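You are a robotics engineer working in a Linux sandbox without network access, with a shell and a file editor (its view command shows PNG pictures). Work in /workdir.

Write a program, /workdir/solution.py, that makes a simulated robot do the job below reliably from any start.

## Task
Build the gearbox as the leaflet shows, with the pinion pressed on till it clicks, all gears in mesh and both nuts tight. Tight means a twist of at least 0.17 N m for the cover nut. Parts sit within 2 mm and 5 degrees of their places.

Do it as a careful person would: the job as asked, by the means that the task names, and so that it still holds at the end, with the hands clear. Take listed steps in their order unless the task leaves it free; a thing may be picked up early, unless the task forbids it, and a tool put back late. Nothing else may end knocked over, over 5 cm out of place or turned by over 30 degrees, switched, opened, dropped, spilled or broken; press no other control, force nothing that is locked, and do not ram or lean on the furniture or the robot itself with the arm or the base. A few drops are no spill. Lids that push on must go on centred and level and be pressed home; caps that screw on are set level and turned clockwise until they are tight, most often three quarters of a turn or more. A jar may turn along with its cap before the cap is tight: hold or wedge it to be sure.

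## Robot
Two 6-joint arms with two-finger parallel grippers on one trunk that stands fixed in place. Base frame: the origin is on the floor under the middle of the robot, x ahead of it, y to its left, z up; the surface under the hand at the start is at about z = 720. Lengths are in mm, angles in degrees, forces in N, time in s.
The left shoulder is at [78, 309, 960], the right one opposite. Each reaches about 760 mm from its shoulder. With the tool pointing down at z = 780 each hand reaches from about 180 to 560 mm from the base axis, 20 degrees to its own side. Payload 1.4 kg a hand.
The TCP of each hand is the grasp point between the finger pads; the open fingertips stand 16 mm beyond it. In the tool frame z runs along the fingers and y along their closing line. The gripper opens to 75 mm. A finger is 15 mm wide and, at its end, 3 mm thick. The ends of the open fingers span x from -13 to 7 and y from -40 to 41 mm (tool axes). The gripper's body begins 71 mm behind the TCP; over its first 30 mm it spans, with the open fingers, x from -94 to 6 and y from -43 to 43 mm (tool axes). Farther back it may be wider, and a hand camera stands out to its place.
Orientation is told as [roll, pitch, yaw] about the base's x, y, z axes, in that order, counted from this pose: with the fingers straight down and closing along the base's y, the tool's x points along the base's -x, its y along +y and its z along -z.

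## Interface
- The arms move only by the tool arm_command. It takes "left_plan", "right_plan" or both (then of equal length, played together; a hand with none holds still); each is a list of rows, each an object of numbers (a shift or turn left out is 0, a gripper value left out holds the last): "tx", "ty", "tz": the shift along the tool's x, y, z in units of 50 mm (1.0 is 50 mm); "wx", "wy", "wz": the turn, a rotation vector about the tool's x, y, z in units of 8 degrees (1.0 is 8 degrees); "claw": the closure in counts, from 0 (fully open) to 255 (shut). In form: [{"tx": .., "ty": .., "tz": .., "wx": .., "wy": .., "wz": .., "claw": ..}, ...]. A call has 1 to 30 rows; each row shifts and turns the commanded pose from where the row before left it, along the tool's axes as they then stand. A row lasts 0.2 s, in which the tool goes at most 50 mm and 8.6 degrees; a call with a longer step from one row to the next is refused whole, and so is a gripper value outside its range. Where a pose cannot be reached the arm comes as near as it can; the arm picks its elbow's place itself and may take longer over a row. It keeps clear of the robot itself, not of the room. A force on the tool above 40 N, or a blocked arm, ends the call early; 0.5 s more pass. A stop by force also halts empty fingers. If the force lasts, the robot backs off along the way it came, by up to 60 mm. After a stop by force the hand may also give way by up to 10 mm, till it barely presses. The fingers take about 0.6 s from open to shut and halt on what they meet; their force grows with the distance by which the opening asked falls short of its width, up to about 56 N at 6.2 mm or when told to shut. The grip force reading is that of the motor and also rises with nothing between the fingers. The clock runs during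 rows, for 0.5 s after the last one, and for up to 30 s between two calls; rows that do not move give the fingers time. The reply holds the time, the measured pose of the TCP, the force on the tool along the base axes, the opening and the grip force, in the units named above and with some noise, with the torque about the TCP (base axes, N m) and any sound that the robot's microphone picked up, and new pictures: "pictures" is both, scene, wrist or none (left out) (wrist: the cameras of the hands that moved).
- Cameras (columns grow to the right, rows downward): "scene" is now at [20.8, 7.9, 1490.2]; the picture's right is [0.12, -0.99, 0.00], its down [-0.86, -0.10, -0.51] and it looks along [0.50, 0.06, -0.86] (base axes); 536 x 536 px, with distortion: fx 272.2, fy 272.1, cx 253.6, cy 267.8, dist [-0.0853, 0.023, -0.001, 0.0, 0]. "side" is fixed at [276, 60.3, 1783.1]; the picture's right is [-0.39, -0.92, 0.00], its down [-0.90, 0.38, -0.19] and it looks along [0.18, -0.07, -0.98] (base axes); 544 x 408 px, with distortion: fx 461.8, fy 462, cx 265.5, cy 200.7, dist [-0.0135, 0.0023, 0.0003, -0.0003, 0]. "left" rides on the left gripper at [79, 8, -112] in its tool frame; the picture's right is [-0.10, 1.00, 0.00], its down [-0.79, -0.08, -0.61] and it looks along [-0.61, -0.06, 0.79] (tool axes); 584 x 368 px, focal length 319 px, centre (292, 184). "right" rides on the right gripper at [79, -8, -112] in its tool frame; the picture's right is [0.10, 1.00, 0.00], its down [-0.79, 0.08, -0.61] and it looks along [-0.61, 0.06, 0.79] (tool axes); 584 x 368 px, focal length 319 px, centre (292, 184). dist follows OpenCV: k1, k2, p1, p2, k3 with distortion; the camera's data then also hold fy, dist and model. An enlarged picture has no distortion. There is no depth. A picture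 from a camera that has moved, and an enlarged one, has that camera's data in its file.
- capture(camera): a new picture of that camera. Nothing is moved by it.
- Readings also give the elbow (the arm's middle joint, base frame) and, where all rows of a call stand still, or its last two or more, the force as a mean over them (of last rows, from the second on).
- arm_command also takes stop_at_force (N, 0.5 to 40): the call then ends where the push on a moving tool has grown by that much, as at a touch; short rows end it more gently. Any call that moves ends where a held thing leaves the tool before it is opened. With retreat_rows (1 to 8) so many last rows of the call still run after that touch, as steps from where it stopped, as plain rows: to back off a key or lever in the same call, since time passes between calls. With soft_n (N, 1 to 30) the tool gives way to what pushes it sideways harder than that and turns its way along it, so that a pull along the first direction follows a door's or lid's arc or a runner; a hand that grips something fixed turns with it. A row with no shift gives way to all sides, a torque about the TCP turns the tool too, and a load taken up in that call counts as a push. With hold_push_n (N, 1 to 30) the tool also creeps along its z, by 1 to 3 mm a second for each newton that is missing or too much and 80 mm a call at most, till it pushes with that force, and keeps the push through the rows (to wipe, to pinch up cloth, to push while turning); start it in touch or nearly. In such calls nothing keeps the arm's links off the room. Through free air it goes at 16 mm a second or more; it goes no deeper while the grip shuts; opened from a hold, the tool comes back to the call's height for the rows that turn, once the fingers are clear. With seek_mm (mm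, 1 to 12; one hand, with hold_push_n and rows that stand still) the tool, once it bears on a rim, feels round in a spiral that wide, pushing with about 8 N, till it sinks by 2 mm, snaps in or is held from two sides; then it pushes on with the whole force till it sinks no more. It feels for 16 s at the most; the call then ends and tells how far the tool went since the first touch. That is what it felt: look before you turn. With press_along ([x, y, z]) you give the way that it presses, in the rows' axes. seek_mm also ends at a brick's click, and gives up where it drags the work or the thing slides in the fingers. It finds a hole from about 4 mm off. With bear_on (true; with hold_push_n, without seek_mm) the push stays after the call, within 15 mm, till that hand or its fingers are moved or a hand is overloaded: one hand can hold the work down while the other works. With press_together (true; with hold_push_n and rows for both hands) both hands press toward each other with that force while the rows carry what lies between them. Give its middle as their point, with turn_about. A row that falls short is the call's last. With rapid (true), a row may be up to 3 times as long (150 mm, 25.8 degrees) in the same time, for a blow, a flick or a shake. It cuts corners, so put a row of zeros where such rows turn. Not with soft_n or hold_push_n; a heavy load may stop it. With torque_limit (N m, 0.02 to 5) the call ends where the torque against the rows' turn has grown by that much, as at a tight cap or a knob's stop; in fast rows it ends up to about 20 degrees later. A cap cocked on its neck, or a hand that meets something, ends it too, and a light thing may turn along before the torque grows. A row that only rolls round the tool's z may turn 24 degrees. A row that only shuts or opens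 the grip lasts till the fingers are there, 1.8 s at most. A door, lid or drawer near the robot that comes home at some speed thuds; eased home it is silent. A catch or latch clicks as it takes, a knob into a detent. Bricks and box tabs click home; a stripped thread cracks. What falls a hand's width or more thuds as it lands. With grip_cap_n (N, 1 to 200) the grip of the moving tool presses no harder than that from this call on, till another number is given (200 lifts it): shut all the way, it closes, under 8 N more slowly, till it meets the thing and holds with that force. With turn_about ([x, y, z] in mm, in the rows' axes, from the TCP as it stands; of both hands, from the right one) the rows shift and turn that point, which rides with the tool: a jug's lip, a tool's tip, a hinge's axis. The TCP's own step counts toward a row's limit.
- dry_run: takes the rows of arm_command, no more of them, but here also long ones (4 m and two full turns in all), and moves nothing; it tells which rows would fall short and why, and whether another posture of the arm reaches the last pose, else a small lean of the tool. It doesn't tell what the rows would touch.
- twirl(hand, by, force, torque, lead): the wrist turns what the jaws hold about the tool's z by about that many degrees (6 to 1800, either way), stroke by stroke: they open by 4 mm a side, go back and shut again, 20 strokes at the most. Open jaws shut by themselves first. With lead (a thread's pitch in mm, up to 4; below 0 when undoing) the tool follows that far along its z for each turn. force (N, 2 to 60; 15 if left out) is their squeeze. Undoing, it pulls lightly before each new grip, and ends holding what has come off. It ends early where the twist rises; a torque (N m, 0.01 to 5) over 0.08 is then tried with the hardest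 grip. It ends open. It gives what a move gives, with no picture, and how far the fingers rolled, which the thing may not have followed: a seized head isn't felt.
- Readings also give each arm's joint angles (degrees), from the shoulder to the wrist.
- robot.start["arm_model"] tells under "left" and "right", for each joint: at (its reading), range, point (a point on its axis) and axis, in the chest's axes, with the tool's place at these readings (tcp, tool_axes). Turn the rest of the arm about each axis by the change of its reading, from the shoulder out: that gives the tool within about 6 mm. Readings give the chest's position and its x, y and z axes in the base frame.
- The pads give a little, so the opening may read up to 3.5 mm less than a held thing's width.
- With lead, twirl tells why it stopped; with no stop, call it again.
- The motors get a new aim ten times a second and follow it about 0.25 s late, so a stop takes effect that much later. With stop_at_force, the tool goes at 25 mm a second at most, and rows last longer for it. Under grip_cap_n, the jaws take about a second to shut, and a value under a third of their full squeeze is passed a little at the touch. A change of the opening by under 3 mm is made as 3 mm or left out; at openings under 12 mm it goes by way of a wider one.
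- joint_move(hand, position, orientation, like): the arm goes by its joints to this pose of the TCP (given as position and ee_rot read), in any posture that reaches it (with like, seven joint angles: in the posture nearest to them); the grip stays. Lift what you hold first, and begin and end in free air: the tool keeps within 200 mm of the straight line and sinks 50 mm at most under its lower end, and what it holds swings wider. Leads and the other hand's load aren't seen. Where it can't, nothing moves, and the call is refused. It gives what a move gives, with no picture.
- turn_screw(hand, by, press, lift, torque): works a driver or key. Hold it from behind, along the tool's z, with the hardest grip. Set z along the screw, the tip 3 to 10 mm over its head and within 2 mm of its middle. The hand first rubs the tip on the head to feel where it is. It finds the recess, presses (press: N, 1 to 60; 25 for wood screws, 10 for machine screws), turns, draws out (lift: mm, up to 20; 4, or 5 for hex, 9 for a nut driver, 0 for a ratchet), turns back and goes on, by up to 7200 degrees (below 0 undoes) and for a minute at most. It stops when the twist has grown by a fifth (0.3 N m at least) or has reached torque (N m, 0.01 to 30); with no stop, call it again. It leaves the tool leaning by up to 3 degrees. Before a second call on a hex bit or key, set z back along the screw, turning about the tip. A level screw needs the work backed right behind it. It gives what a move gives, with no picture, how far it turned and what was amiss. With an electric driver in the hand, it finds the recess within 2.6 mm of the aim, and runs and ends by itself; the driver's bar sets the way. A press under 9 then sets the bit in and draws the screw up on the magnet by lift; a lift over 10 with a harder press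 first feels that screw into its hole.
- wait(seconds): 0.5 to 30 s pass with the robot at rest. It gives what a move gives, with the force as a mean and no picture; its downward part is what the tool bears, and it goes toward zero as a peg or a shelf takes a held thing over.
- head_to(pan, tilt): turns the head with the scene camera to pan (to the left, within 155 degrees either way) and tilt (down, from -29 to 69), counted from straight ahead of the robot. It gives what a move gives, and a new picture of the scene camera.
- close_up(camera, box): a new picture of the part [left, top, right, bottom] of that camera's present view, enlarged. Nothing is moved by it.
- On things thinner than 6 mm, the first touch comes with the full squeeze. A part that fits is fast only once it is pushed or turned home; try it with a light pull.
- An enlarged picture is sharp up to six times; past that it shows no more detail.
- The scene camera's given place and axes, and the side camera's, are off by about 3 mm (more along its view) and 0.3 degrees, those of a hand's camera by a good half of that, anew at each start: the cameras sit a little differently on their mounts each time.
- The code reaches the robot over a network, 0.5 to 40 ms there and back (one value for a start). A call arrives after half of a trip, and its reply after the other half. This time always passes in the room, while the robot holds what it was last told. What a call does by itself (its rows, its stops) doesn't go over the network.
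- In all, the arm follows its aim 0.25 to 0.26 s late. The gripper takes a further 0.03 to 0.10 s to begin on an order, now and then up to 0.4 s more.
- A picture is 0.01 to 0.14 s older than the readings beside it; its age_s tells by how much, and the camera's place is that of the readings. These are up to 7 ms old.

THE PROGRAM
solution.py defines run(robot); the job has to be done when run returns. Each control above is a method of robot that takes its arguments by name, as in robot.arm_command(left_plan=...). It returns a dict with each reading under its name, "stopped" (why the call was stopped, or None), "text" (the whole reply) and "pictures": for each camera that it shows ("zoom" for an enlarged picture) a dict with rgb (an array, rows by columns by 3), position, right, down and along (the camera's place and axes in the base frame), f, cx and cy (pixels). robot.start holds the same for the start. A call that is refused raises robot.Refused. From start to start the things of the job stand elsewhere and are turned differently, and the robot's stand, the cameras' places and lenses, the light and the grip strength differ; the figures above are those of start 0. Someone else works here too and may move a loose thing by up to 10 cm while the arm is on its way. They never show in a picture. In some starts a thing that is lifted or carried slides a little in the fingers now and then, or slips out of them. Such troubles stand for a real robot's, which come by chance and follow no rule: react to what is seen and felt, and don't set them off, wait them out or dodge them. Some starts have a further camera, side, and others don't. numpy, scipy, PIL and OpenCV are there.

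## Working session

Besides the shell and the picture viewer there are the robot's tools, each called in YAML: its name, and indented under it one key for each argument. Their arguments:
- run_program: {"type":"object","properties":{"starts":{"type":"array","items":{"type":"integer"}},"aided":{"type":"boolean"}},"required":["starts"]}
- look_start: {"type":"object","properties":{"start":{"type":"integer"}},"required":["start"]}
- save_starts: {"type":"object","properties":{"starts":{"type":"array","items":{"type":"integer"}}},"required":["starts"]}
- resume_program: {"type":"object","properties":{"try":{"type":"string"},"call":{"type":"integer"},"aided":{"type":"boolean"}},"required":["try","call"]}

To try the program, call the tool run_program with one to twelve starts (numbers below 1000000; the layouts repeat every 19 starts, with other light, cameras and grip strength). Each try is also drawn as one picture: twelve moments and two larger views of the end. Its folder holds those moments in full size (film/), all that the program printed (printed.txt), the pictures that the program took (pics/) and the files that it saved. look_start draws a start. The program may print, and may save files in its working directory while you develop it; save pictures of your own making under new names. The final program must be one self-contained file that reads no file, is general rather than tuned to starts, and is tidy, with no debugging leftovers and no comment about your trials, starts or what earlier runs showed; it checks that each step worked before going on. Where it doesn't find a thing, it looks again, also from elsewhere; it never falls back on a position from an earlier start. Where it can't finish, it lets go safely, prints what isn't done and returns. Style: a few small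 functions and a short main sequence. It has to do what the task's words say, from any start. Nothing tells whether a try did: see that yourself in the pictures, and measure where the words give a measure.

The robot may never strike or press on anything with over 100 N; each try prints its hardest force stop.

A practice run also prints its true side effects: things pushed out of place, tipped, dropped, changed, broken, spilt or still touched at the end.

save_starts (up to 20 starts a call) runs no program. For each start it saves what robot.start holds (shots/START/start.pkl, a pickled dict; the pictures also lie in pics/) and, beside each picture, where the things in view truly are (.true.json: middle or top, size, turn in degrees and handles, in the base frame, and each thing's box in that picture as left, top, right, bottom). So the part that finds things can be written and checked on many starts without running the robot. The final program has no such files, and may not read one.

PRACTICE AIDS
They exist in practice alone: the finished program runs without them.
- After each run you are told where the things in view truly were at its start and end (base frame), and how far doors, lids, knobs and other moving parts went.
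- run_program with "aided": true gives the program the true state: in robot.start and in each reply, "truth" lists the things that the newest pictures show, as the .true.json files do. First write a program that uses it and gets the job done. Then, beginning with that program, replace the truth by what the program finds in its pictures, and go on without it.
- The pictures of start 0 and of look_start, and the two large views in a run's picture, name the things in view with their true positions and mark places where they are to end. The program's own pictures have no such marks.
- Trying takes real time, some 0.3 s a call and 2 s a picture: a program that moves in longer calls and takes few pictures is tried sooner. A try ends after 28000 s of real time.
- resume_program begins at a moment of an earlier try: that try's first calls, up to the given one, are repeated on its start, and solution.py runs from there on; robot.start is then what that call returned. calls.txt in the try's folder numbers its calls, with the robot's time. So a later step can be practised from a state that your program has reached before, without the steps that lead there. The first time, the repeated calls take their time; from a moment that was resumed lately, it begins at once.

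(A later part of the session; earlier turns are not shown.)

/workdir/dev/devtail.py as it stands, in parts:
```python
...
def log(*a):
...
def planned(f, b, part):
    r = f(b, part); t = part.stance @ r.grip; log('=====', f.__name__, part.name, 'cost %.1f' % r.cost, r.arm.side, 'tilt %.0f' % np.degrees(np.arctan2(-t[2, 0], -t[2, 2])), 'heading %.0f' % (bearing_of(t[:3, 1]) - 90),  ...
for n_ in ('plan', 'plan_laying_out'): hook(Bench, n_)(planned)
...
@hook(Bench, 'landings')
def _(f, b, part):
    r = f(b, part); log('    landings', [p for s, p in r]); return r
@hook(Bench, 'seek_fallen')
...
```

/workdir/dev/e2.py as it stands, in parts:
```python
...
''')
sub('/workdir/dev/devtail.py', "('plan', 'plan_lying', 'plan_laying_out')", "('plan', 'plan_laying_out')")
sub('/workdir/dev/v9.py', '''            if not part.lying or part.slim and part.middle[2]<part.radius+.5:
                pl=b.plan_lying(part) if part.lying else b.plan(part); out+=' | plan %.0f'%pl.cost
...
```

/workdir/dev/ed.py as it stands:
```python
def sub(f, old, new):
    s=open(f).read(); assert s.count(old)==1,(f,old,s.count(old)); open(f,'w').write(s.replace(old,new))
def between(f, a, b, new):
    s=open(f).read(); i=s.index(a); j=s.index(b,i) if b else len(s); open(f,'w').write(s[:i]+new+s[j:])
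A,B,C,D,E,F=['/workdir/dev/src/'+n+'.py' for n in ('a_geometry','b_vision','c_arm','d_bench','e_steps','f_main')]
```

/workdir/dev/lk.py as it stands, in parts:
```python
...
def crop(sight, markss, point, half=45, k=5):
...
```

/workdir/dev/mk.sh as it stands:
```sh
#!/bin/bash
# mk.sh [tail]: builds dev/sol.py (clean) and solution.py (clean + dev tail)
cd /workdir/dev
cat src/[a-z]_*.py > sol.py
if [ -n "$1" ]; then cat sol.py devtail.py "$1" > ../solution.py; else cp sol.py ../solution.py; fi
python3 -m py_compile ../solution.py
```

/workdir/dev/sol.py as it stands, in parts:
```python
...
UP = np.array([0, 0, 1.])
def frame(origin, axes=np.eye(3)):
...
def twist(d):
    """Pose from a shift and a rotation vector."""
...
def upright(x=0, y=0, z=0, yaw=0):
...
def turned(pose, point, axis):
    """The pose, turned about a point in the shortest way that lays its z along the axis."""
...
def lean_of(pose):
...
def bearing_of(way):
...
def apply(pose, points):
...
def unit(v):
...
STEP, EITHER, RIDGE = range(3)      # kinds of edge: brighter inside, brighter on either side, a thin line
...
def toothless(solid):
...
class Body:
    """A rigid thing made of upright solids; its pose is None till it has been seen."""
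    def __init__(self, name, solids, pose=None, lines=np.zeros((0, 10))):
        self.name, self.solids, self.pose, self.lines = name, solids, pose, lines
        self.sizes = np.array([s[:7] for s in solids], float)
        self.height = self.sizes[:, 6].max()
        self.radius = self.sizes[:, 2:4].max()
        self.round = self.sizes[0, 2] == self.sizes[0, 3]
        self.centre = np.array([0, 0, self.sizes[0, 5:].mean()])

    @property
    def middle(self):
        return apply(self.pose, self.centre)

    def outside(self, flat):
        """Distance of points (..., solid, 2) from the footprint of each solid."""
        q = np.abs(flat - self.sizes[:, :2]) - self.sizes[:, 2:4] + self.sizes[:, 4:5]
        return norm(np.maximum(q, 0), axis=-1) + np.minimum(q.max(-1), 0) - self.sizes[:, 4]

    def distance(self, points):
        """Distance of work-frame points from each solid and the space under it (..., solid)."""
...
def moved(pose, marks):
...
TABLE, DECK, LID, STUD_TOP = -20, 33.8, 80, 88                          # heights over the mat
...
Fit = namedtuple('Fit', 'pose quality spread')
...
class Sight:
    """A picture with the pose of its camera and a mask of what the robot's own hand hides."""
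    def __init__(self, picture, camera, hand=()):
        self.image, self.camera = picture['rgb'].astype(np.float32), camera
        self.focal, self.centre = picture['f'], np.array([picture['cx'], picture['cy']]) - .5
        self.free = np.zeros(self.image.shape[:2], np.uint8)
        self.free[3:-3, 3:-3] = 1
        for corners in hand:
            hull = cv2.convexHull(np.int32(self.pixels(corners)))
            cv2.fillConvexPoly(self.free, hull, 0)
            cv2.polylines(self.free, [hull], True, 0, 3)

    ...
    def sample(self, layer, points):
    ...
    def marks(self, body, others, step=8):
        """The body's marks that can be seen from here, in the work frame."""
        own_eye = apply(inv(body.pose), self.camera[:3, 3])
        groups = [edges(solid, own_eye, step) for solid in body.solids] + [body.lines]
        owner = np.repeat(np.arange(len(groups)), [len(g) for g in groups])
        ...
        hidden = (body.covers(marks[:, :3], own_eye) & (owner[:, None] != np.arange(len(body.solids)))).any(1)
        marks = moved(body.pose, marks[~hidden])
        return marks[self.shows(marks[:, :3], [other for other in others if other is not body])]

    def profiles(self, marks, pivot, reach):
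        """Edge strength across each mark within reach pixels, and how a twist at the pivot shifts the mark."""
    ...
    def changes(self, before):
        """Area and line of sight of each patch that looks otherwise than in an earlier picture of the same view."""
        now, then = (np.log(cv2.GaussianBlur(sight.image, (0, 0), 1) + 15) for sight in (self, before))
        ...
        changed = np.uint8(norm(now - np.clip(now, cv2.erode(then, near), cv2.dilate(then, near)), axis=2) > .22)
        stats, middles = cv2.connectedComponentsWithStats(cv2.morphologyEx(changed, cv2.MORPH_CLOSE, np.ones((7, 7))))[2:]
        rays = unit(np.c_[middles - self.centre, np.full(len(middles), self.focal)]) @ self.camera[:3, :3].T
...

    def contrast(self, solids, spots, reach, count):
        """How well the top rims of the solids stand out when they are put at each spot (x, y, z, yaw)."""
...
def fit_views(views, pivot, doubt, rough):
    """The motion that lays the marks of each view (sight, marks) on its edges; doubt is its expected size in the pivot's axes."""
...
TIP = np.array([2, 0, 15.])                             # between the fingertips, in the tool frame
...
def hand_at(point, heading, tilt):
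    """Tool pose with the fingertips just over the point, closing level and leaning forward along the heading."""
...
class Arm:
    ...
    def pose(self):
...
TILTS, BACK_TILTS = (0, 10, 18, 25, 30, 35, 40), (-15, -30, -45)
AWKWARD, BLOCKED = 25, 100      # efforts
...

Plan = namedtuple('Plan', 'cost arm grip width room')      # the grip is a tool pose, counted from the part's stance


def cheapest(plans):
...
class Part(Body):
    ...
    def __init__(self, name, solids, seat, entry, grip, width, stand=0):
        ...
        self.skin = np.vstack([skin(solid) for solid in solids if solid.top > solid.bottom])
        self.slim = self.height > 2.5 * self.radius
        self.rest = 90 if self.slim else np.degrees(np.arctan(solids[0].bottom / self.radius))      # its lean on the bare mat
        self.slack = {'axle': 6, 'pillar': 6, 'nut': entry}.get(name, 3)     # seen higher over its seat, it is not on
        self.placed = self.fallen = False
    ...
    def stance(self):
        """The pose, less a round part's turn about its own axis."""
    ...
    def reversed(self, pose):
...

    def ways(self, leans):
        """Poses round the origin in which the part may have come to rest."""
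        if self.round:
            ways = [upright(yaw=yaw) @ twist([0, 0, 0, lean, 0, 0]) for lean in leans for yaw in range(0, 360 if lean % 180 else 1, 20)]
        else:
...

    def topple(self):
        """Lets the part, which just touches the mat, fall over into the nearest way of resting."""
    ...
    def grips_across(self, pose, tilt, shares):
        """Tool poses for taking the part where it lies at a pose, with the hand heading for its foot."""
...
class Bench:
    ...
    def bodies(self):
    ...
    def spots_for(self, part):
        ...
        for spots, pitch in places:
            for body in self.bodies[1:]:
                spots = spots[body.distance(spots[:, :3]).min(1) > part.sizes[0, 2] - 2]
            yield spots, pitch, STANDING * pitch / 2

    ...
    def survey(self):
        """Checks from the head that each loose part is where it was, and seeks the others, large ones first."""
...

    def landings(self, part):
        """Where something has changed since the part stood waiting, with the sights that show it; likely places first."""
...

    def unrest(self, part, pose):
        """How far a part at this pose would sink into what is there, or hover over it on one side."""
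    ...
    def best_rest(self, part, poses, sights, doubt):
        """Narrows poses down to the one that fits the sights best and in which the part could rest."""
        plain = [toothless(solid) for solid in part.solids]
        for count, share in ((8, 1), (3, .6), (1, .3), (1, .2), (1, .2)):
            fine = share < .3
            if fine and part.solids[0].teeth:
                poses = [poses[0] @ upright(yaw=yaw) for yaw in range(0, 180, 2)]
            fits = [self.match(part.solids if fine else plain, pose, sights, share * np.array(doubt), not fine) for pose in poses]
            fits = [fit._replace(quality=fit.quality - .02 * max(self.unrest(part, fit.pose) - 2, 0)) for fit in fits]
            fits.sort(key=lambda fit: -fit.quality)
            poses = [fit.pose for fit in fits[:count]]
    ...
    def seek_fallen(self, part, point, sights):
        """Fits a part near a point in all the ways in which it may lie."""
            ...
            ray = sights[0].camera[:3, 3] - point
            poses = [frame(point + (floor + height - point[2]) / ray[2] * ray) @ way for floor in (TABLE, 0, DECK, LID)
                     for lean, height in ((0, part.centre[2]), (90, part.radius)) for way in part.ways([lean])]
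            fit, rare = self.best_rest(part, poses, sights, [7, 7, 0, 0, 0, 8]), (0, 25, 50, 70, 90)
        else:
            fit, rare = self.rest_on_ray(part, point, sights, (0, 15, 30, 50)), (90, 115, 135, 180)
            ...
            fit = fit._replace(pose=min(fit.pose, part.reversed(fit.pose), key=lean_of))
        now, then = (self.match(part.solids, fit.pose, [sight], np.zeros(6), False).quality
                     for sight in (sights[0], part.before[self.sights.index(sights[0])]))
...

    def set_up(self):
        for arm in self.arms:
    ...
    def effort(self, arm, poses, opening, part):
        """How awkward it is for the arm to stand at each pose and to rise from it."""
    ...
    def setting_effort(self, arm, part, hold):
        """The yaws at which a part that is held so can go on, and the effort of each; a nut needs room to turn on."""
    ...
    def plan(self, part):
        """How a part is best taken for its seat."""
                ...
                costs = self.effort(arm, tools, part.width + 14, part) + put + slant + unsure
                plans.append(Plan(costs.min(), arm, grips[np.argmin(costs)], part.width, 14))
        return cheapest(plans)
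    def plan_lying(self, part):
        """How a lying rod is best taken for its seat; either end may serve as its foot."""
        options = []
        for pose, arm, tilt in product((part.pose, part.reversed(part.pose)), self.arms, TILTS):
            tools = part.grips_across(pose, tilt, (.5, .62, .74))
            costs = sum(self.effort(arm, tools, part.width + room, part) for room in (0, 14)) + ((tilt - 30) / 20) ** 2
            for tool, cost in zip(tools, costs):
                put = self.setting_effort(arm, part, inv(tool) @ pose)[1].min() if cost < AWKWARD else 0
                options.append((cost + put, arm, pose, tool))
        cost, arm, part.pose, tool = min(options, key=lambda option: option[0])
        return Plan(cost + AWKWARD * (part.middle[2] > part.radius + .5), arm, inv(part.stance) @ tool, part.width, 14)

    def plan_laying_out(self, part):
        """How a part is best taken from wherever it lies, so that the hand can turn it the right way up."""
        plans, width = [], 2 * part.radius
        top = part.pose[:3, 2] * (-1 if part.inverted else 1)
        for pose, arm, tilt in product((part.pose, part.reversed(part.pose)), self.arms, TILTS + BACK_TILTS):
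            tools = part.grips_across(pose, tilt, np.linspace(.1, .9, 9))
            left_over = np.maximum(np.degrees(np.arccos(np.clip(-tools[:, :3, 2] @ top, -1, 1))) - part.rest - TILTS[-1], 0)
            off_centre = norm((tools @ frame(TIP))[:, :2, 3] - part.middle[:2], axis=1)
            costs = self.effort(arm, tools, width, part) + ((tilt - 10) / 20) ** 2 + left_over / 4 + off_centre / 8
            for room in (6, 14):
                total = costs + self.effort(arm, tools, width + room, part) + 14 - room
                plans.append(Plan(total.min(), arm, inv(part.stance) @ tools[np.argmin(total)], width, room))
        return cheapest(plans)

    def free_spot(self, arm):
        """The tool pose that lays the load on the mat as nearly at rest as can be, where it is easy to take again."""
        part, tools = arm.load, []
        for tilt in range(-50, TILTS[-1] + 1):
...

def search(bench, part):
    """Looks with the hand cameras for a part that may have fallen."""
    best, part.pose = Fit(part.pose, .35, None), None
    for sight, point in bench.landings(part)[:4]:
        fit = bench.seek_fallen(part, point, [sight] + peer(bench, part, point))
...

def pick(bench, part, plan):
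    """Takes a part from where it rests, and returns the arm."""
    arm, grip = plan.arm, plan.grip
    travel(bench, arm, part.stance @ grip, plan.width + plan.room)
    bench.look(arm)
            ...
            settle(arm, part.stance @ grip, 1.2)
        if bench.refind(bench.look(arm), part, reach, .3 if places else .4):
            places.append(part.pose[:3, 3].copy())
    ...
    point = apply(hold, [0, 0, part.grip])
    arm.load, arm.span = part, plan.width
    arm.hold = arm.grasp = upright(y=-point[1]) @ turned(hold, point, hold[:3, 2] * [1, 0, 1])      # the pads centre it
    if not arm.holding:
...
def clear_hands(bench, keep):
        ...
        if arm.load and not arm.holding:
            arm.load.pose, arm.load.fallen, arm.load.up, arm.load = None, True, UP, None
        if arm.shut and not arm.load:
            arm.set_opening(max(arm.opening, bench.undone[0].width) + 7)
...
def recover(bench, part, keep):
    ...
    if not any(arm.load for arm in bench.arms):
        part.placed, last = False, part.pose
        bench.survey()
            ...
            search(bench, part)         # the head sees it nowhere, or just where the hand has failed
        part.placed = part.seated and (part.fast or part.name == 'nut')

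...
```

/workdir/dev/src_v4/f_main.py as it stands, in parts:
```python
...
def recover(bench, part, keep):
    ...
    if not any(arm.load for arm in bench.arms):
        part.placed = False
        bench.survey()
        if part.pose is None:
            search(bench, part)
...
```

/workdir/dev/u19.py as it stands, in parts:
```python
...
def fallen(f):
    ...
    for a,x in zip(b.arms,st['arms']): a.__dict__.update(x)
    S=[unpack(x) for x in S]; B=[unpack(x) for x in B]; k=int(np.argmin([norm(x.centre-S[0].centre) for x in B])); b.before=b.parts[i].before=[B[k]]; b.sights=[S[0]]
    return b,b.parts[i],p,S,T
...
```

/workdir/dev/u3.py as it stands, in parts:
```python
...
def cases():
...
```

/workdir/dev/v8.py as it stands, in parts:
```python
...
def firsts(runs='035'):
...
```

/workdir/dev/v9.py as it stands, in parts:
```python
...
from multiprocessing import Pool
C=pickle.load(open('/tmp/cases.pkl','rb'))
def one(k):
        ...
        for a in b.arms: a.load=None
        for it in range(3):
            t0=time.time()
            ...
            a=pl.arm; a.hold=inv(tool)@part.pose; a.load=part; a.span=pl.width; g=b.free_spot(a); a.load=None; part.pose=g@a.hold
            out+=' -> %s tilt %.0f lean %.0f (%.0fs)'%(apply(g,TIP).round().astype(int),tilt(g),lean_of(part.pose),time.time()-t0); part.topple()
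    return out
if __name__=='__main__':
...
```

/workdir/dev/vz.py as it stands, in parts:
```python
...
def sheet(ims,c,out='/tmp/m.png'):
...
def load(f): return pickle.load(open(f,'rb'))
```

View /tmp/a.png

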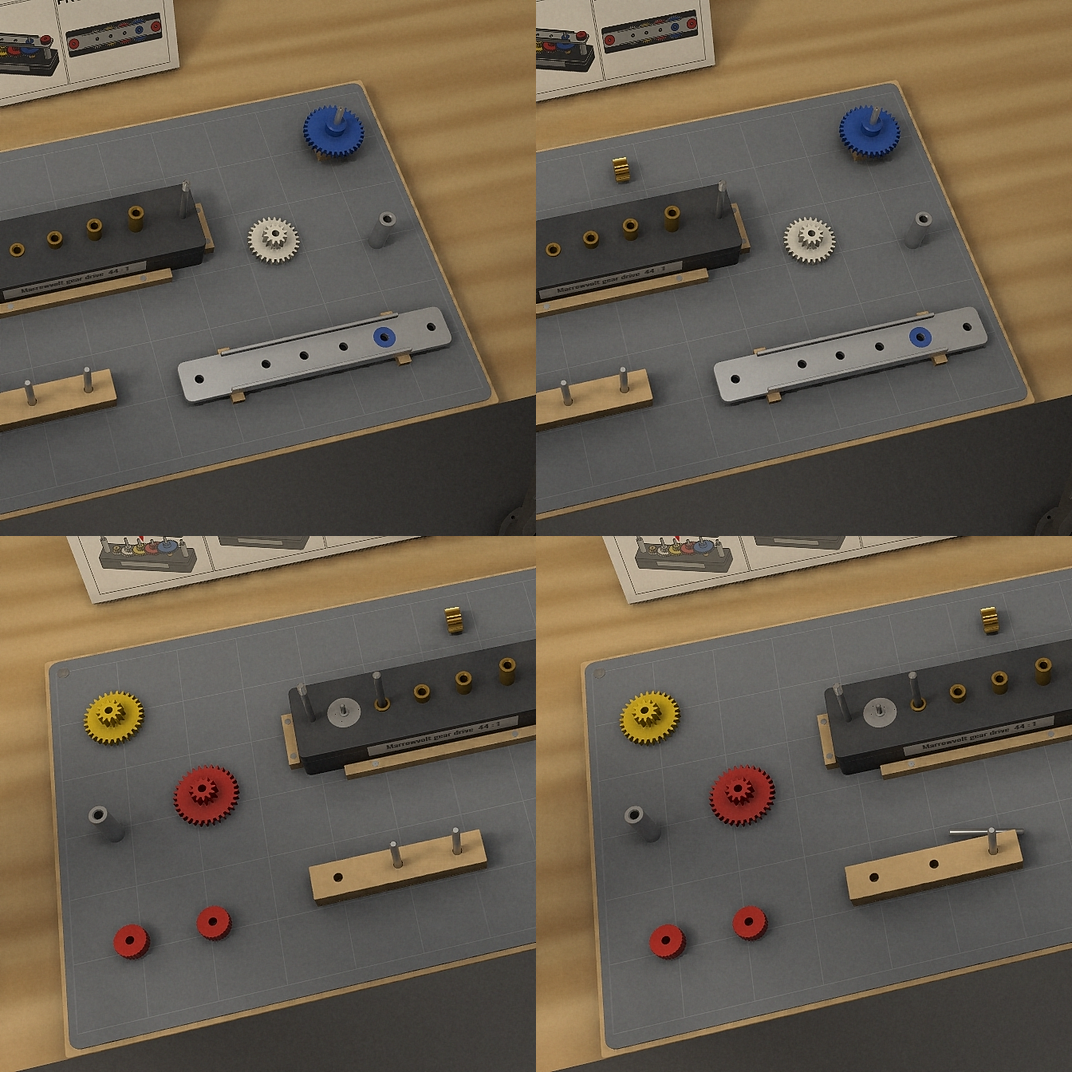

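```bash
cd /workdir/dev; cat > e3.py <<'EOF'
from ed import *
sub(B, '''        """Area and line of sight of each patch that looks otherwise than in an earlier picture of the same view."""''', '''        """Marks what looks otherwise than in an earlier picture of the same view; returns the line of sight of each patch."""''')
between(B, "        stats, middles = cv2.connected", "    def contrast", '''        changed = cv2.morphologyEx(changed, cv2.MORPH_CLOSE, np.ones((7, 7)))
        self.changed = cv2.dilate(changed, np.ones((5, 5)))
        stats, middles = cv2.connectedComponentsWithStats(changed)[2:]
        rays = unit(np.c_[middles - self.centre, np.full(len(middles), self.focal)]) @ self.camera[:3, :3].T
        return rays[1:][stats[1:, cv2.CC_STAT_AREA] > 50]

''')
sub(B, "        self.free = np.zeros(self.image.shape[:2], np.uint8)\n", "        self.free, self.changed = np.zeros((2, *self.image.shape[:2]), np.uint8)\n")
between(D, "    def landings(self", "    def unrest", '''    def landings(self, part, near):
        """Where something has changed since the part stood waiting, with the sights that show it; likely places first."""
        patches, found = [], []
        for before, sight in zip(part.before, self.sights):
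            eye = sight.camera[:3, 3]
            for ray in sight.changes(before):
                points = eye + ray * ((np.arange(100, TABLE + 2, -1) - eye[2]) / ray[2])[:, None]
                clear = np.min([body.distance(points)[:, 0] for body in self.bodies if body.radius > 20], 0) > 6
                point = points[np.cumprod(clear).sum() - 1]
                emptied = norm((point - part.waited_at)[:2]) < 25
                patches.append(((emptied, norm((point - near)[:2])), sight, point))
        for _, sight, point in sorted(patches, key=lambda patch: patch[0]):
            if all(norm(point - other) > 12 for _, other in found):
                found.append((sight, point))
        return found

    def match(self, solids, pose, sights, doubt, rough=True):
        """Fits solids that may lie in any way to several sights at once; the first must have changed where they are."""
        model = Body('', solids, pose)
        views = [(sight, sight.marks(model, self.bodies)) for sight in sights]
        fit = fit_views(views, frame(model.middle), np.array(doubt), rough)
        changed = sights[0].sample(sights[0].changed, apply(fit.pose, views[0][1][:, :3]))
        return Fit(fit.pose @ pose, fit.quality - .6 * max(.75 - changed.sum() / max(len(changed), 1), 0), fit.spread)

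''')
between(D, "        now, then = (self.match", "    def set_up", '''        marks = sights[0].marks(Body('', part.solids, fit.pose), self.bodies)
        now, then = (sight.fit(marks, fit.pose, np.zeros(6)).quality for sight in (sights[0], part.before[self.sights.index(sights[0])]))
        return fit._replace(quality=fit.quality - max(then - .7 * now, 0))      # edges that were there before are not the part's

''')
sub(D, '''            for body in self.bodies[1:]:
                spots = spots[body.distance(spots[:, :3]).min(1) > part.sizes[0, 2] - 2]
''', '''            for body in self.bodies[bool(part.stand):]:
                bulky = (body.sizes[:, 3] > 2.6) & (body.sizes[:, 6] > 0)
                spots = spots[body.distance(spots[:, :3])[:, bulky].min(1) > part.sizes[0, 2] - 2]
''')
between(D, "    def topple(self):", "    @property\n    def racked", '''    def grips_across(self, headings, tilt, shares):
        """Tool poses for taking the part as it lies, a rod at so many shares of its length."""
        points = self.middle + np.outer(np.subtract(shares, .5) * self.height if self.slim else 0, self.pose[:3, 2])
        depth = self.radius if self.slim else min(self.middle[2] - apply(self.pose, self.skin)[:, 2].min(), 9)
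        return np.array([hand_at(point - (depth - 1) * UP, heading, tilt) for point in points for heading in headings])

''')
sub(D, "Plan = namedtuple('Plan', 'cost arm grip width room')      # the grip is a tool pose, counted from the part's stance\n", "# A way to take a part. The grip is a tool pose, counted from its stance; the width between the pads may be unknown.\nPlan = namedtuple('Plan', 'cost arm grip opening width')\n")
sub(D, "grips[np.argmin(costs)], part.width, 14))", "grips[np.argmin(costs)], part.width + 14, part.width))")
between(D, "        options = []\n        for pose, arm, tilt in product((part.pose, part.reversed(part.pose)), self.arms, TILTS):", "    def free_spot", '''        options = []
        for part.pose, arm, tilt in product((part.pose, part.reversed(part.pose)), self.arms, TILTS):
            tools = part.grips_across([bearing_of(-part.pose[:3, 2])], tilt, (.5, .62, .74))
            costs = sum(self.effort(arm, tools, part.width + room, part) for room in (0, 14)) + ((tilt - 30) / 20) ** 2
            for tool, cost in zip(tools, costs):
                put = self.setting_effort(arm, part, inv(tool) @ part.pose)[1].min() if cost < AWKWARD else 0
                options.append((cost + put, arm, part.pose, tool))
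        cost, arm, part.pose, tool = min(options, key=lambda option: option[0])
        return Plan(cost + AWKWARD * (part.middle[2] > part.radius + .5), arm, inv(part.stance) @ tool, part.width + 14, part.width)

    def plan_laying_out(self, part):
        """How a part is best taken from wherever it lies: square to its axis, and so that the hand can turn it the right way up."""
        plans, top = [], part.pose[:3, 2] * (-1 if part.inverted else 1)
        for off, arm, tilt in product((0, -20, 20, -45, 45) + (-70, 70, 90) * (not part.slim), self.arms, TILTS + BACK_TILTS):
            tools = part.grips_across(bearing_of(top) + off + np.array([0, 180]), tilt, (.1, .3, .5, .7, .9))
            skew = np.arcsin(min(abs(tools[0, :3, 1] @ top), 1))
            width = 2 * part.radius * np.cos(skew) + (30 if part.slim else part.height) * np.sin(skew)
            left_over = np.degrees(np.arccos(np.clip(-tools[:, :3, 2] @ top, -1, 1))) - part.rest - TILTS[-1]
            off_centre = norm((tools @ frame(TIP))[:, :2, 3] - part.middle[:2], axis=1)
            costs = self.effort(arm, tools, width, part) + ((tilt - 10) / 20) ** 2
            costs += np.maximum(left_over, 0) / 4 + off_centre / 8 + 40 * skew
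            for room in (6, 14) if costs.min() < BLOCKED else (14,):
                total = costs + self.effort(arm, tools, width + room, part) + 14 - room
                plans.append(Plan(total.min(), arm, inv(part.stance) @ tools[np.argmin(total)], width + room, None))
        return cheapest(plans)

''')
sub(E, "plan.width + plan.room)", "plan.opening)")
sub(E, "    arm.load, arm.span = part, plan.width\n", "    arm.load, arm.span = part, plan.width or max(arm.opening, 6)\n")
sub(E, ".3 if places else .4):", ".3 if places or part.askew else .4):")
sub(E, "turned(hold, point, hold[:3, 2] * [1, 0, 1])", "turned(hold, point, hold[:3, 2] * [1, abs(hold[1, 2]) > .8, 1])")
sub(E, "    part.topple()\n", "    part.up = part.pose[:3, 2]\n    locate(bench, part)\n")
sub(E, '''def search(bench, part):
    """Looks with the hand cameras for a part that may have fallen."""''', '''def search(bench, part, near):
    """Looks with the hand cameras for a part that may have fallen."""''')
sub(E, "bench.landings(part)[:4]", "bench.landings(part, near)[:5]")
sub(E, "def pick(bench, part, plan):", '''def locate(bench, part):
    """Sees anew where everything is. The head alone is not trusted with a fallen part, nor where a hand has just failed."""
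    last = np.zeros(3) if part.pose is None else part.middle
    bench.survey()
    if not part.mounted and (part.fallen or part.pose is None or norm(part.middle - last) < 15):
        search(bench, part, last)


def pick(bench, part, plan):''')
between(F, "        part.placed, last = False, part.pose", "        part.placed = part.seated and", '''        part.placed = False
        locate(bench, part)
''')
sub(F, "            arm.load.pose, arm.load.fallen, arm.load.up, arm.load = None, True, UP, None\n", "            arm.load.pose, arm.load.fallen, arm.load.up, arm.load = arm.pose @ arm.hold, True, UP, None\n")
T='/workdir/dev/devtail.py'
sub(T, "'room', r.room,", "'open %.0f' % r.opening,")
sub(T, "def _(f, b, part):\n    r = f(b, part); log('    landings'", "def _(f, b, part, near):\n    r = f(b, part, near); log('    landings'")
sub('/workdir/dev/u19.py', "b.sights=[S[0]]", "b.sights=[S[0]]; S[0].changes(B[k])")
between('/workdir/dev/v9.py', "        for it in range(3):", "    return out", '''        t0=time.time(); pl=b.plan(part); out+=' | plan %.0f'%pl.cost
        if pl.cost>(25 if part.askew else 100):
            pl=cheapest([pl,b.plan_laying_out(part)]); tool=part.stance@pl.grip; tilt=lambda t: np.degrees(np.arctan2(-t[2,0],-t[2,2]))
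            out+=' | out %.0f %s tilt %.0f heading %.0f skew %.0f open %d (%.0fs)'%(pl.cost,pl.arm.side[0],tilt(tool),bearing_of(tool[:3,1])-90,np.degrees(np.arcsin(abs(tool[:3,1]@part.pose[:3,2]))),pl.opening,time.time()-t0)
''')
sub('/workdir/dev/v9.py', "C=pickle.load(open('/tmp/cases.pkl','rb'))", "C=pickle.load(open('/tmp/cases.pkl','rb'))+pickle.load(open('/tmp/cases2.pkl','rb'))")
EOF
python3 e3.py; ./mk.sh; python3 - <<'EOF'
from v8 import *
C=firsts('036'); pickle.dump(C,open('/tmp/cases2.pkl','wb'))
for k,(f,t,key) in enumerate(C): print(43+k,f[18:],key[0],np.round(t[1:]).astype(int).tolist(),end='; ')
EOF
```

```text
43 start10/fa/028.pkl 0 [156, 101, -24, 103, 90]; 44 start10/fa/146.pkl 1 [-54, 39, -1, 17, 90]; 45 start10/fa/209.pkl 2 [-97, -3, -1, -4, 90]; 46 start10/fa/295.pkl 3 [-7, -32, 34, -99, 90]; 47 start2/fa/033.pkl 0 [28, 107, 34, -108, 0]; 48 start2/fa/063.pkl 0 [8, 84, 34, -81, 0]; 49 start2/fa/092.pkl 0 [172, 99, -23, -124, 124]; 50 start2/fa/278.pkl 1 [-91, 37, 0, 177, 90]; 51 start2/fa/376.pkl 2 [-104, 11, -1, 167, 90]; 52 start2/fa/388.pkl 2 [-125, 10, 3, -90, 0]; 53 start2/fa/679.pkl 3 [13, -17, 33, -105, 90]; 54 start5/fa/052.pkl 0 [-30, 76, 34, 117, 0]; 55 start5/fa/075.pkl 0 [-101, 82, -3, -37, 90]; 56 start5/fa/162.pkl 1 [-125, 55, 3, -90, 0]; 57 start5/fa/168.pkl 1 [-126, 102, 3, -90, 6]; 58 start5/fa/256.pkl 1 [75, 49, -1, -74, 90]; 59 start5/fa/365.pkl 2 [-4, -11, 34, 80, 90]; 60 start5/fa/533.pkl 2 [-60, -76, 0, -43, 90]; 61 start5/fa/599.pkl 3 [17, -5, 33, -78, 90]; 62 start6/fa/032.pkl 0 [14, 87, 34, -139, 0]; 63 start6/fa/080.pkl 0 [26, 75, 34, -20, 180]; 64 start6/fa/161.pkl 0 [-153, 157, -4, -31, 90]; 65 start6/fa/257.pkl 1 [-9, 40, 33, 12, 86]; 66 start6/fa/339.pkl 2 [-108, -25, -1, 2, 90]; 67 start6/fa/446.pkl 3 [-17, 0, 33, -157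, 108]; 
```

```bash
cd /workdir/dev; time OMP_NUM_THREADS=1 python3 v9.py -p 0 1 6 10 14 18 19 22 31 36 38 42 $(seq 43 67)
```

```text
0 pinion q0.62 err 0 lean 0 true 0 z 40 (14s) | plan 4
1 axle q0.62 err 0 lean 90 true 90 z 37 (6s) | plan 151 | out 12 l tilt 25 heading -31 skew 0 open 20 (4s)
6 pillar q0.46 err 3 lean 90 true 90 z 7 (7s) | plan 11
10 axle q0.60 err 0 lean 89 true 90 z 38 (6s) | plan 162 | out 4 l tilt 10 heading -2 skew 0 open 20 (6s)
14 pillar q0.66 err 0 lean 90 true 90 z 7 (7s) | plan 9
18 pinion q0.62 err 1 lean 0 true 0 z 6 (13s) | plan 5
19 axle q0.48 err 2 lean 90 true 90 z 3 (7s) | plan 122 | out 12 l tilt -0 heading -99 skew 0 open 20 (6s)
22 yellow gear q0.53 err 0 lean 57 true 55 z 25 (22s) | plan 28 | out 23 l tilt 18 heading 65 skew 17 open 64 (5s)
31 axle q0.58 err 2 lean 90 true 100 z 37 (7s) | plan 56 | out 32 r tilt 40 heading 57 skew 20 open 29 (4s)
36 pillar q0.70 err 0 lean 89 true 90 z 6 (7s) | plan 12
38 nut q0.78 err 3 lean 88 true 90 z 12 (6s) | plan 308 | out 6 l tilt 35 heading -104 skew 0 open 37 (5s)
42 nut q0.83 err 0 lean 0 true 0 z 86 (6s) | plan 6
43 pinion q0.42 err 0 lean 90 true 90 z -10 (16s) | plan 450 | out 40 l tilt 40 heading -30 skew 45 open 37 (5s)
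44 axle q0.56 err 2 lean 90 true 90 z 3 (7s) | plan 10
45 axle q0.53 err 1 lean 90 true 90 z 3 (7s) | plan 114 | out 11 l tilt 10 heading -94 skew 0 open 20 (6s)
46 axle q0.47 err 1 lean 90 true 90 z 37 (6s) | plan 35 | out 11 l tilt 18 heading -13 skew 0 open 20 (5s)
47 pinion q0.69 err 0 lean 0 true 0 z 40 (14s) | plan 2
48 pinion q0.73 err 0 lean 0 true 0 z 40 (13s) | plan 4
49 pinion q0.55 err 1 lean 55 true 124 z -9 (15s) | plan 30 | out 1 l tilt 30 heading -26 skew 0 open 35 (7s)
50 axle q0.54 err 5 lean 90 true 90 z 3 (8s) | plan 19
51 axle q0.39 err 16 lean 29 true 90 z 20 (7s) | plan 0
52 axle q0.11 err 35 lean 90 true 0 z 3 (6s)
53 axle q0.51 err 21 lean 18 true 90 z 71 (7s) | plan 0
54 pinion q0.78 err 0 lean 0 true 0 z 40 (14s) | plan 4
55 pinion q0.48 err 0 lean 90 true 90 z 10 (15s) | plan 249 | out 51 l tilt 10 heading 4 skew 45 open 37 (6s)
56 axle q0.52 err 27 lean 65 true 0 z 21 (7s) | plan 28 | out 2 l tilt 18 heading -84 skew 0 open 20 (6s)
57 axle q0.63 err 1 lean 6 true 6 z 32 (7s) | plan 1
58 axle q0.55 err 3 lean 90 true 90 z 3 (8s) | plan inf | out 24 l tilt 40 heading -5 skew 20 open 29 (3s)
59 axle q0.66 err 1 lean 90 true 90 z 37 (7s) | plan 35 | out 13 l tilt 30 heading -10 skew 0 open 20 (4s)
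60 axle q0.67 err 2 lean 90 true 90 z 3 (8s) | plan 9
61 axle q0.65 err 0 lean 89 true 90 z 37 (7s) | plan 200 | out 16 r tilt 35 heading 11 skew 0 open 20 (4s)
62 pinion q0.68 err 1 lean 0 true 0 z 40 (15s) | plan 6
63 pinion q0.66 err 0 lean 0 true 180 z 40 (16s) | plan 4
64 pinion q0.43 err 0 lean 90 true 90 z 11 (16s) | plan 111 | out 9 r tilt 40 heading 57 skew 0 open 35 (7s)
65 axle q0.66 err 1 lean 88 true 86 z 40 (7s) | plan 28 | out 2 l tilt 18 heading 6 skew 0 open 20 (6s)
66 axle q0.47 err 4 lean 90 true 90 z 3 (7s) | plan 21
67 axle q0.69 err 0 lean 73 true 108 z 45 (7s) | plan 34 | out 7 l tilt 18 heading -60 skew 0 open 20 (5s)
real	4m2.506s
user	7m53.851s
sys	0m1.515s
```

```bash
cd /workdir/dev; cat > w2.py <<'EOF'
from u19 import *
C=pickle.load(open('/tmp/cases.pkl','rb'))+pickle.load(open('/tmp/cases2.pkl','rb'))
ims=[]
for k in map(int,sys.argv[1:]):
    f,t,key=C[k]; b,part,p,S,T=fallen(f); fit=b.seek_fallen(part,p,S); c=np.array([t[1],t[2],t[3]+4])
    part.pose=fit.pose; part.pose,keep=None,part.pose
    true=upright(*c,t[4]+90)@twist([0,0,0,0,90,0])@frame(-part.centre)
    per=lambda pose:[round(s.fit(s.marks(Body('',part.solids,pose),b.bodies),pose,np.zeros(6)).quality,2) for s in S]
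    g=b.match(part.solids,true,S,[1,1,.5,1,1,2])
    print(k,'point',p,'fit q%.2f'%fit.quality,apply(keep,part.centre),'unrest %.1f'%b.unrest(part,keep),per(keep),'| true q%.2f'%g.quality,apply(g.pose,part.centre),'unrest %.1f'%b.unrest(part,g.pose),per(g.pose))
    m=Sight(dict(rgb=S[0].image*.5+100*S[0].changed[...,None],f=S[0].focal,cx=S[0].centre[0]+.5,cy=S[0].centre[1]+.5),S[0].camera)
    ims+=[crop(s,[s.marks(Body('',part.solids,keep),b.bodies)],c,55,2.4) for s in ([m]+S*3)[:4]]
sheet(ims,4,'/tmp/a.png')
EOF
python3 w2.py 51 53 56 31
```

```text
51 point [-103.2   27.2    6. ] fit q0.39 [-110.    25.4   19.8] unrest 6.1 [np.float64(0.54), np.float64(0.4), np.float64(0.34)] | true q0.53 [-105.5   10.9    2.9] unrest 0.7 [np.float64(0.61), np.float64(0.43), np.float64(0.5)]
53 point [  6.7 -16.6  40. ] fit q0.51 [ -7.8 -13.4  70.7] unrest 4.9 [np.float64(0.7), np.float64(0.54), np.float64(0.48)] | true q0.64 [ 12.9 -17.   37. ] unrest 0.3 [np.float64(0.63), np.float64(0.66), np.float64(0.6)]
56 point [-97.4  79.1   6. ] fit q0.52 [-109.7   76.8   21.3] unrest 0.7 [np.float64(0.58), np.float64(0.54), np.float64(0.46)] | true q-0.34 [-125.4   55.5    7. ] unrest 12.4 [np.float64(0.11), np.float64(0.16), np.float64(0.13)]
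31 point [ 5.1 27.1 40. ] fit q0.58 [11.  40.3 36.8] unrest 2.4 [np.float64(0.49), np.float64(0.41), np.float64(0.9)] | true q0.57 [10.8 40.7 37.4] unrest 1.9 [np.float64(0.41), np.float64(0.38), np.float64(0.88)]
```

View /tmp/a.png

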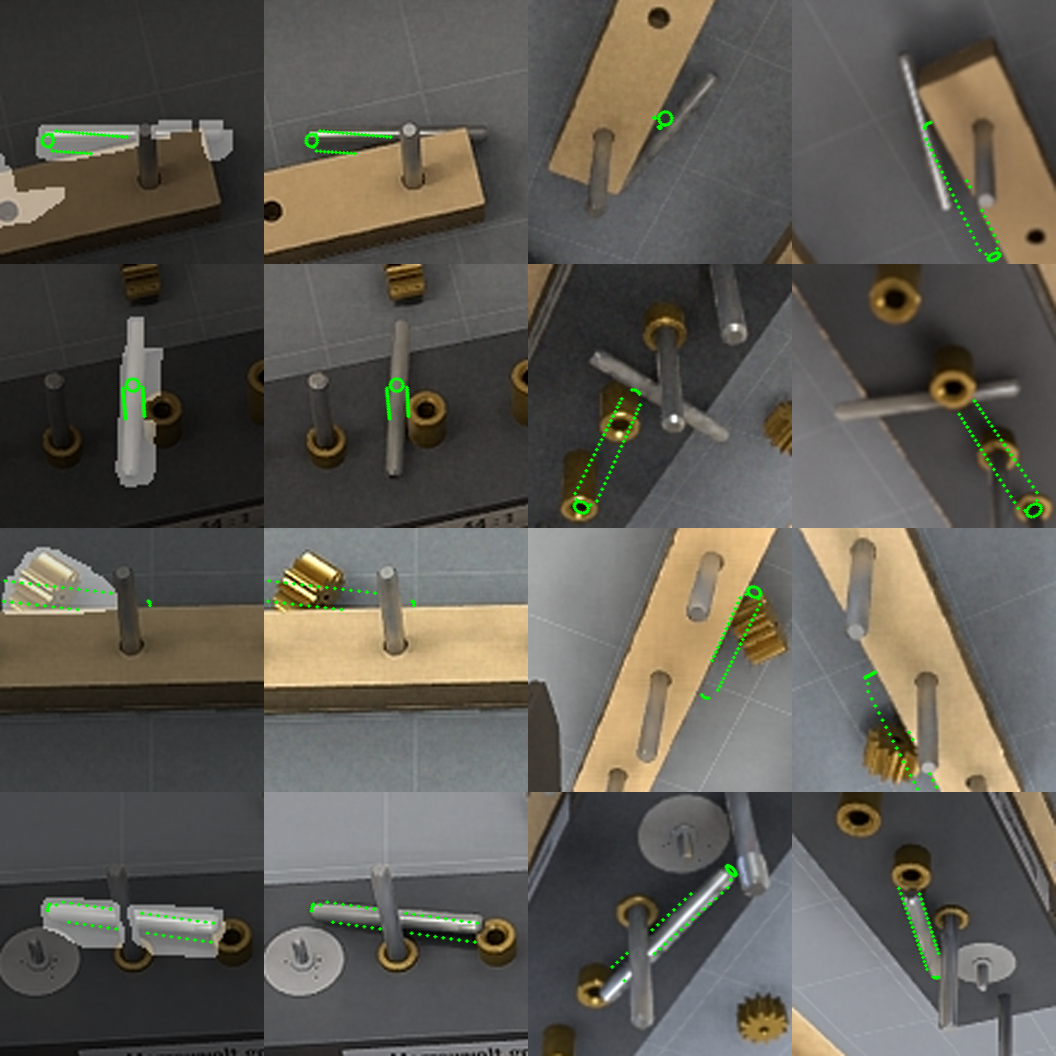

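```bash
cd /workdir/dev; cat > e4.py <<'EOF'
from ed import *
sub(D, '''            poses = [frame(point + (floor + height - point[2]) / ray[2] * ray) @ way for floor in (TABLE, 0, DECK, LID)
                     for lean, height in ((0, part.centre[2]), (90, part.radius)) for way in part.ways([lean])]
            fit, rare = self.best_rest(part, poses, sights, [7, 7, 0, 0, 0, 8]), (0, 25, 50, 70, 90)
''', '''            poses = [frame(point + (floor + height - point[2]) / ray[2] * ray) @ way @ upright(z=along)
                     for floor in (TABLE, 0, DECK, LID) for lean, height in ((0, part.centre[2]), (90, part.radius))
                     for way in part.ways([lean], 10) for along in ((-15, 0, 15) if part.slim and lean else (0,))]
            fit, rare = self.best_rest(part, poses, sights, [4, 4, 0, 0, 0, 4]), (0, 25, 50, 70, 90)
''')
sub(D, "    def ways(self, leans):", "    def ways(self, leans, pitch=20):")
sub(D, "360 if lean % 180 else 1, 20)]", "360 if lean % 180 else 1, pitch)]")
sub(D, '''        plain = [toothless(solid) for solid in part.solids]
        for count, share in''', '''        plain = [toothless(solid) for solid in part.solids]
        poses = sorted(poses, key=lambda pose: -sights[0].sample(sights[0].changed, apply(pose, part.skin)).mean())[:120]
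        for count, share in''')
EOF
python3 e4.py; ./mk.sh; time OMP_NUM_THREADS=1 python3 v9.py 0 1 6 10 14 16 18 19 27 31 36 38 42 $(seq 43 67) | tr '\n' ';'
```

```text
0 pinion q0.63 err 0 lean 0 true 0 z 40 (15s);1 axle q0.62 err 0 lean 90 true 90 z 37 (8s);6 pillar q0.50 err 2 lean 90 true 90 z 7 (8s);10 axle q0.60 err 0 lean 89 true 90 z 38 (7s);14 pillar q0.66 err 0 lean 90 true 90 z 7 (9s);16 nut q0.83 err 0 lean 18 true 18 z 88 (6s);18 pinion q0.62 err 1 lean 0 true 0 z 6 (15s);19 axle q0.50 err 2 lean 90 true 90 z 3 (9s);27 nut q0.83 err 0 lean 24 true 24 z 9 (8s);31 axle q0.58 err 2 lean 90 true 100 z 37 (7s);36 pillar q0.70 err 0 lean 89 true 90 z 6 (9s);38 nut q0.78 err 3 lean 88 true 90 z 12 (8s);42 nut q0.83 err 0 lean 0 true 0 z 86 (6s);43 pinion q0.42 err 0 lean 90 true 90 z -10 (18s);44 axle q0.55 err 2 lean 90 true 90 z 3 (10s);45 axle q0.53 err 1 lean 90 true 90 z 3 (10s);46 axle q0.47 err 1 lean 90 true 90 z 37 (8s);47 pinion q0.69 err 0 lean 0 true 0 z 40 (17s);48 pinion q0.73 err 0 lean 0 true 0 z 40 (15s);49 pinion q0.55 err 1 lean 55 true 124 z -9 (17s);50 axle q0.55 err 5 lean 90 true 90 z 3 (9s);51 axle q0.51 err 5 lean 90 true 90 z 3 (8s);52 axle q-0.06 err 32 lean 85 true 0 z 15 (7s);53 axle q0.62 err 0 lean 90 true 90 z 37 (8s);54 pinion q0.77 err 0 lean 0 true 0 z 40 (15s);55 pinion q0.49 err 0 lean 90 true 90 z 10 (16s);56 axle q0.52 err 27 lean 65 true 0 z 21 (8s);57 axle q0.63 err 1 lean 6 true 6 z 32 (8s);58 axle q0.57 err 2 lean 90 true 90 z 3 (8s);59 axle q0.66 err 1 lean 90 true 90 z 37 (7s);60 axle q0.67 err 2 lean 90 true 90 z 3 (9s);61 axle q0.63 err 0 lean 90 true 90 z 37 (7s);62 pinion q0.67 err 1 lean 0 true 0 z 40 (15s);63 pinion q0.66 err 0 lean 0 true 180 z 40 (16s);64 pinion q0.43 err 1 lean 90 true 90 z 10 (17s);65 axle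 q0.66 err 1 lean 88 true 86 z 40 (7s);66 axle q0.52 err 10 lean 90 true 90 z 3 (9s);67 axle q0.69 err 0 lean 73 true 108 z 45 (8s);
real	3m20.835s
user	6m25.662s
sys	0m0.718s
```

```bash
cd /workdir/dev; python3 - <<'EOF'
from ed import *
sub(D, '''                poses = [poses[0] @ upright(yaw=yaw) for yaw in range(0, 180, 2)]
''', '''                poses = [poses[0] @ upright(yaw=yaw) for yaw in range(0, 180, 2)]
            elif fine and part.slim:
                poses = [poses[0] @ upright(z=along) for along in range(-12, 13)]
''')
EOF
./mk.sh; time OMP_NUM_THREADS=1 python3 v9.py 1 6 10 14 19 31 36 44 45 46 50 51 53 57 58 59 60 61 65 66 67 | tr '\n' ';'; (cat drops.py; echo "def run(robot): drill(robot, [0,0,1,2,3], range(4), 3)") > x10.py; ./mk.sh x10.py
```

```text
1 axle q0.63 err 1 lean 90 true 90 z 37 (10s);6 pillar q0.52 err 2 lean 90 true 90 z 7 (10s);10 axle q0.60 err 0 lean 89 true 90 z 38 (8s);14 pillar q0.72 err 0 lean 90 true 90 z 6 (11s);19 axle q0.51 err 2 lean 90 true 90 z 3 (11s);31 axle q0.59 err 2 lean 90 true 100 z 37 (9s);36 pillar q0.70 err 0 lean 89 true 90 z 6 (10s);44 axle q0.57 err 2 lean 90 true 90 z 3 (11s);45 axle q0.53 err 1 lean 90 true 90 z 3 (11s);46 axle q0.49 err 1 lean 90 true 90 z 37 (10s);50 axle q0.56 err 6 lean 90 true 90 z 3 (12s);51 axle q0.51 err 5 lean 90 true 90 z 3 (11s);53 axle q0.62 err 0 lean 90 true 90 z 37 (10s);57 axle q0.64 err 1 lean 6 true 6 z 32 (10s);58 axle q0.57 err 2 lean 90 true 90 z 3 (11s);59 axle q0.67 err 1 lean 90 true 90 z 37 (10s);60 axle q0.67 err 2 lean 90 true 90 z 3 (12s);61 axle q0.64 err 0 lean 90 true 90 z 37 (10s);65 axle q0.66 err 1 lean 88 true 86 z 40 (10s);66 axle q0.57 err 22 lean 90 true 90 z 3 (12s);67 axle q0.70 err 0 lean 73 true 108 z 45 (10s);real	1m55.810s
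user	3m37.208s
sys	0m0.488s
```

```bash
cd /workdir/dev; python3 w2.py 66 50 51 | sed 's/np.float64//g'
```

```text
66 point [-111.8  -32.4    6. ] fit q0.57 [-112.1   -3.6    3. ] unrest 4.0 [(0.79), (0.38), (0.56)] | true q0.58 [-108.9  -24.1    2.8] unrest 1.0 [(0.75), (0.44), (0.56)]
50 point [-95.7  36.8   6. ] fit q0.56 [-95.5  32.7   3. ] unrest 0.3 [(0.53), (0.54), (0.6)] | true q0.51 [-94.4  36.    3.9] unrest 1.2 [(0.58), (0.45), (0.49)]
51 point [-103.2   27.2    6. ] fit q0.51 [-108.8    8.6    3. ] unrest 2.1 [(0.45), (0.44), (0.6)] | true q0.53 [-105.5   10.9    2.9] unrest 0.7 [(0.61), (0.43), (0.5)]
```

View /tmp/a.png

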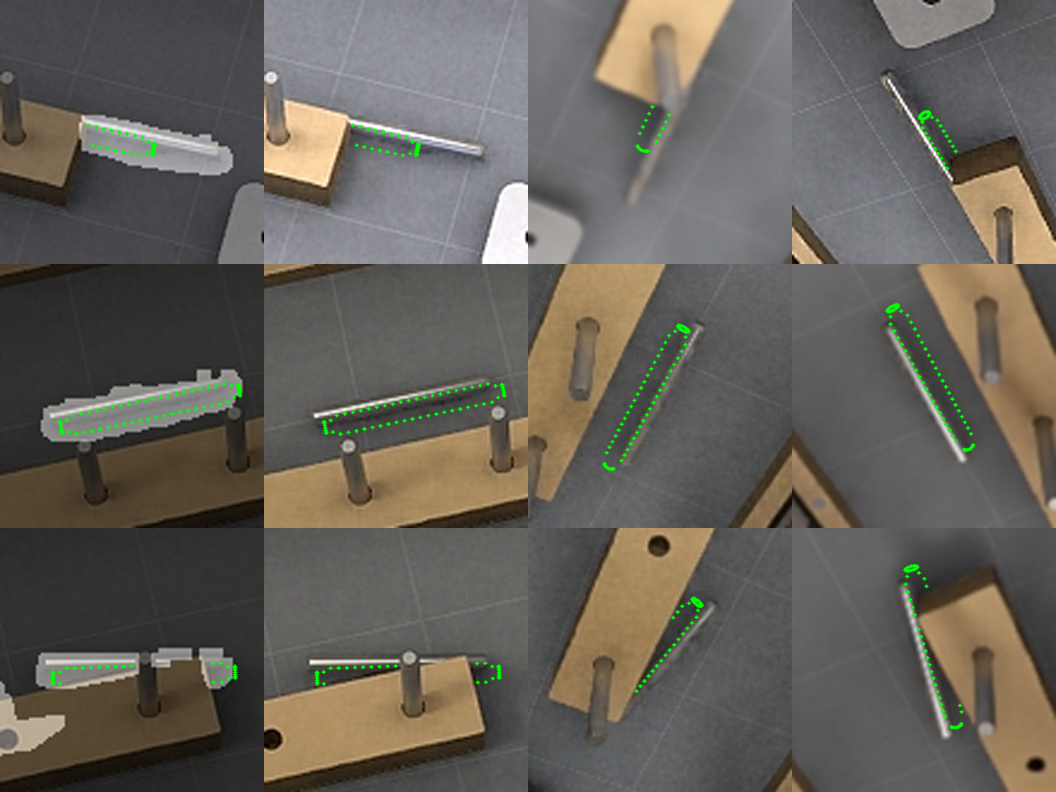

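```bash
cd /workdir/dev; python3 - <<'EOF'
from ed import *
sub(D, "        self.slim = self.height > 2.5 * self.radius\n", "")
sub(D, '''    @property
    def lying(self):
        return self.slim and lean_of(self.pose) > 55

''', "")
sub(A, "        self.centre = np.array([0, 0, self.sizes[0, 5:].mean()])\n", "        self.slim = self.height > 2.5 * self.radius\n        self.centre = np.array([0, 0, self.sizes[0, 5:].mean()])\n")
sub(A, "    def outside(self, flat):", '''    @property
    def lying(self):
        return self.slim and lean_of(self.pose) > 55

    def outside(self, flat):''')
sub(B, "        marks = moved(body.pose, marks[~hidden])\n", "        marks = moved(body.pose, marks[~hidden])\n        if body.lying:\n            marks[:, 9] = STEP      # tells a rod from its shadow\n")
EOF
./mk.sh; time OMP_NUM_THREADS=1 python3 v9.py 1 6 10 14 19 31 36 44 45 46 50 51 53 56 57 58 59 60 61 65 66 67 | tr '\n' ';'
```

```text
1 axle q0.56 err 0 lean 88 true 90 z 38 (10s);6 pillar q0.37 err 0 lean 90 true 90 z 7 (11s);10 axle q0.56 err 0 lean 87 true 90 z 38 (9s);14 pillar q0.50 err 3 lean 90 true 90 z 7 (11s);19 axle q0.45 err 20 lean 41 true 90 z 29 (11s);31 axle q0.71 err 1 lean 76 true 100 z 41 (9s);36 pillar q0.38 err 0 lean 90 true 90 z 7 (11s);44 axle q0.35 err 9 lean 90 true 90 z 3 (12s);45 axle q0.51 err 17 lean 30 true 90 z 28 (11s);46 axle q0.48 err 1 lean 87 true 90 z 38 (11s);50 axle q0.51 err 10 lean 23 true 90 z 23 (12s);51 axle q0.48 err 16 lean 29 true 90 z 20 (11s);53 axle q0.59 err 0 lean 88 true 90 z 38 (11s);56 axle q0.47 err 23 lean 31 true 0 z 24 (11s);57 axle q0.64 err 1 lean 6 true 6 z 32 (11s);58 axle q0.40 err 4 lean 89 true 90 z 5 (12s);59 axle q0.59 err 1 lean 90 true 90 z 37 (10s);60 axle q0.40 err 9 lean 28 true 90 z 18 (12s);61 axle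 q0.47 err 1 lean 89 true 90 z 38 (11s);65 axle q0.61 err 1 lean 89 true 86 z 40 (10s);66 axle q0.45 err 19 lean 90 true 90 z 3 (12s);67 axle q0.63 err 0 lean 72 true 108 z 45 (11s);
real	2m2.099s
user	3m57.155s
sys	0m0.449s
```

```bash
cd /workdir/dev; python3 - <<'EOF'
from ed import *
sub(B, "        if body.lying:\n            marks[:, 9] = STEP      # tells a rod from its shadow\n", "")
sub(A, '''    @property
    def lying(self):
        return self.slim and lean_of(self.pose) > 55

''', "")
sub(A, "        self.slim = self.height > 2.5 * self.radius\n", "")
sub(D, "        self.rest = 90 if", "        self.slim = self.height > 2.5 * self.radius\n        self.rest = 90 if")
sub(D, "    @property\n    def inverted", '''    @property
    def lying(self):
        return self.slim and lean_of(self.pose) > 55

    @property
    def inverted''')
sub(D, '''            elif fine and part.slim:
                poses = [poses[0] @ upright(z=along) for along in range(-12, 13)]
''', "")
sub(D, ".02 * max(self.unrest", ".03 * max(self.unrest")
EOF
./mk.sh x10.py; tail -1 x10.py
```

```text
def run(robot): drill(robot, [0,0,1,2,3], range(4), 3)
```

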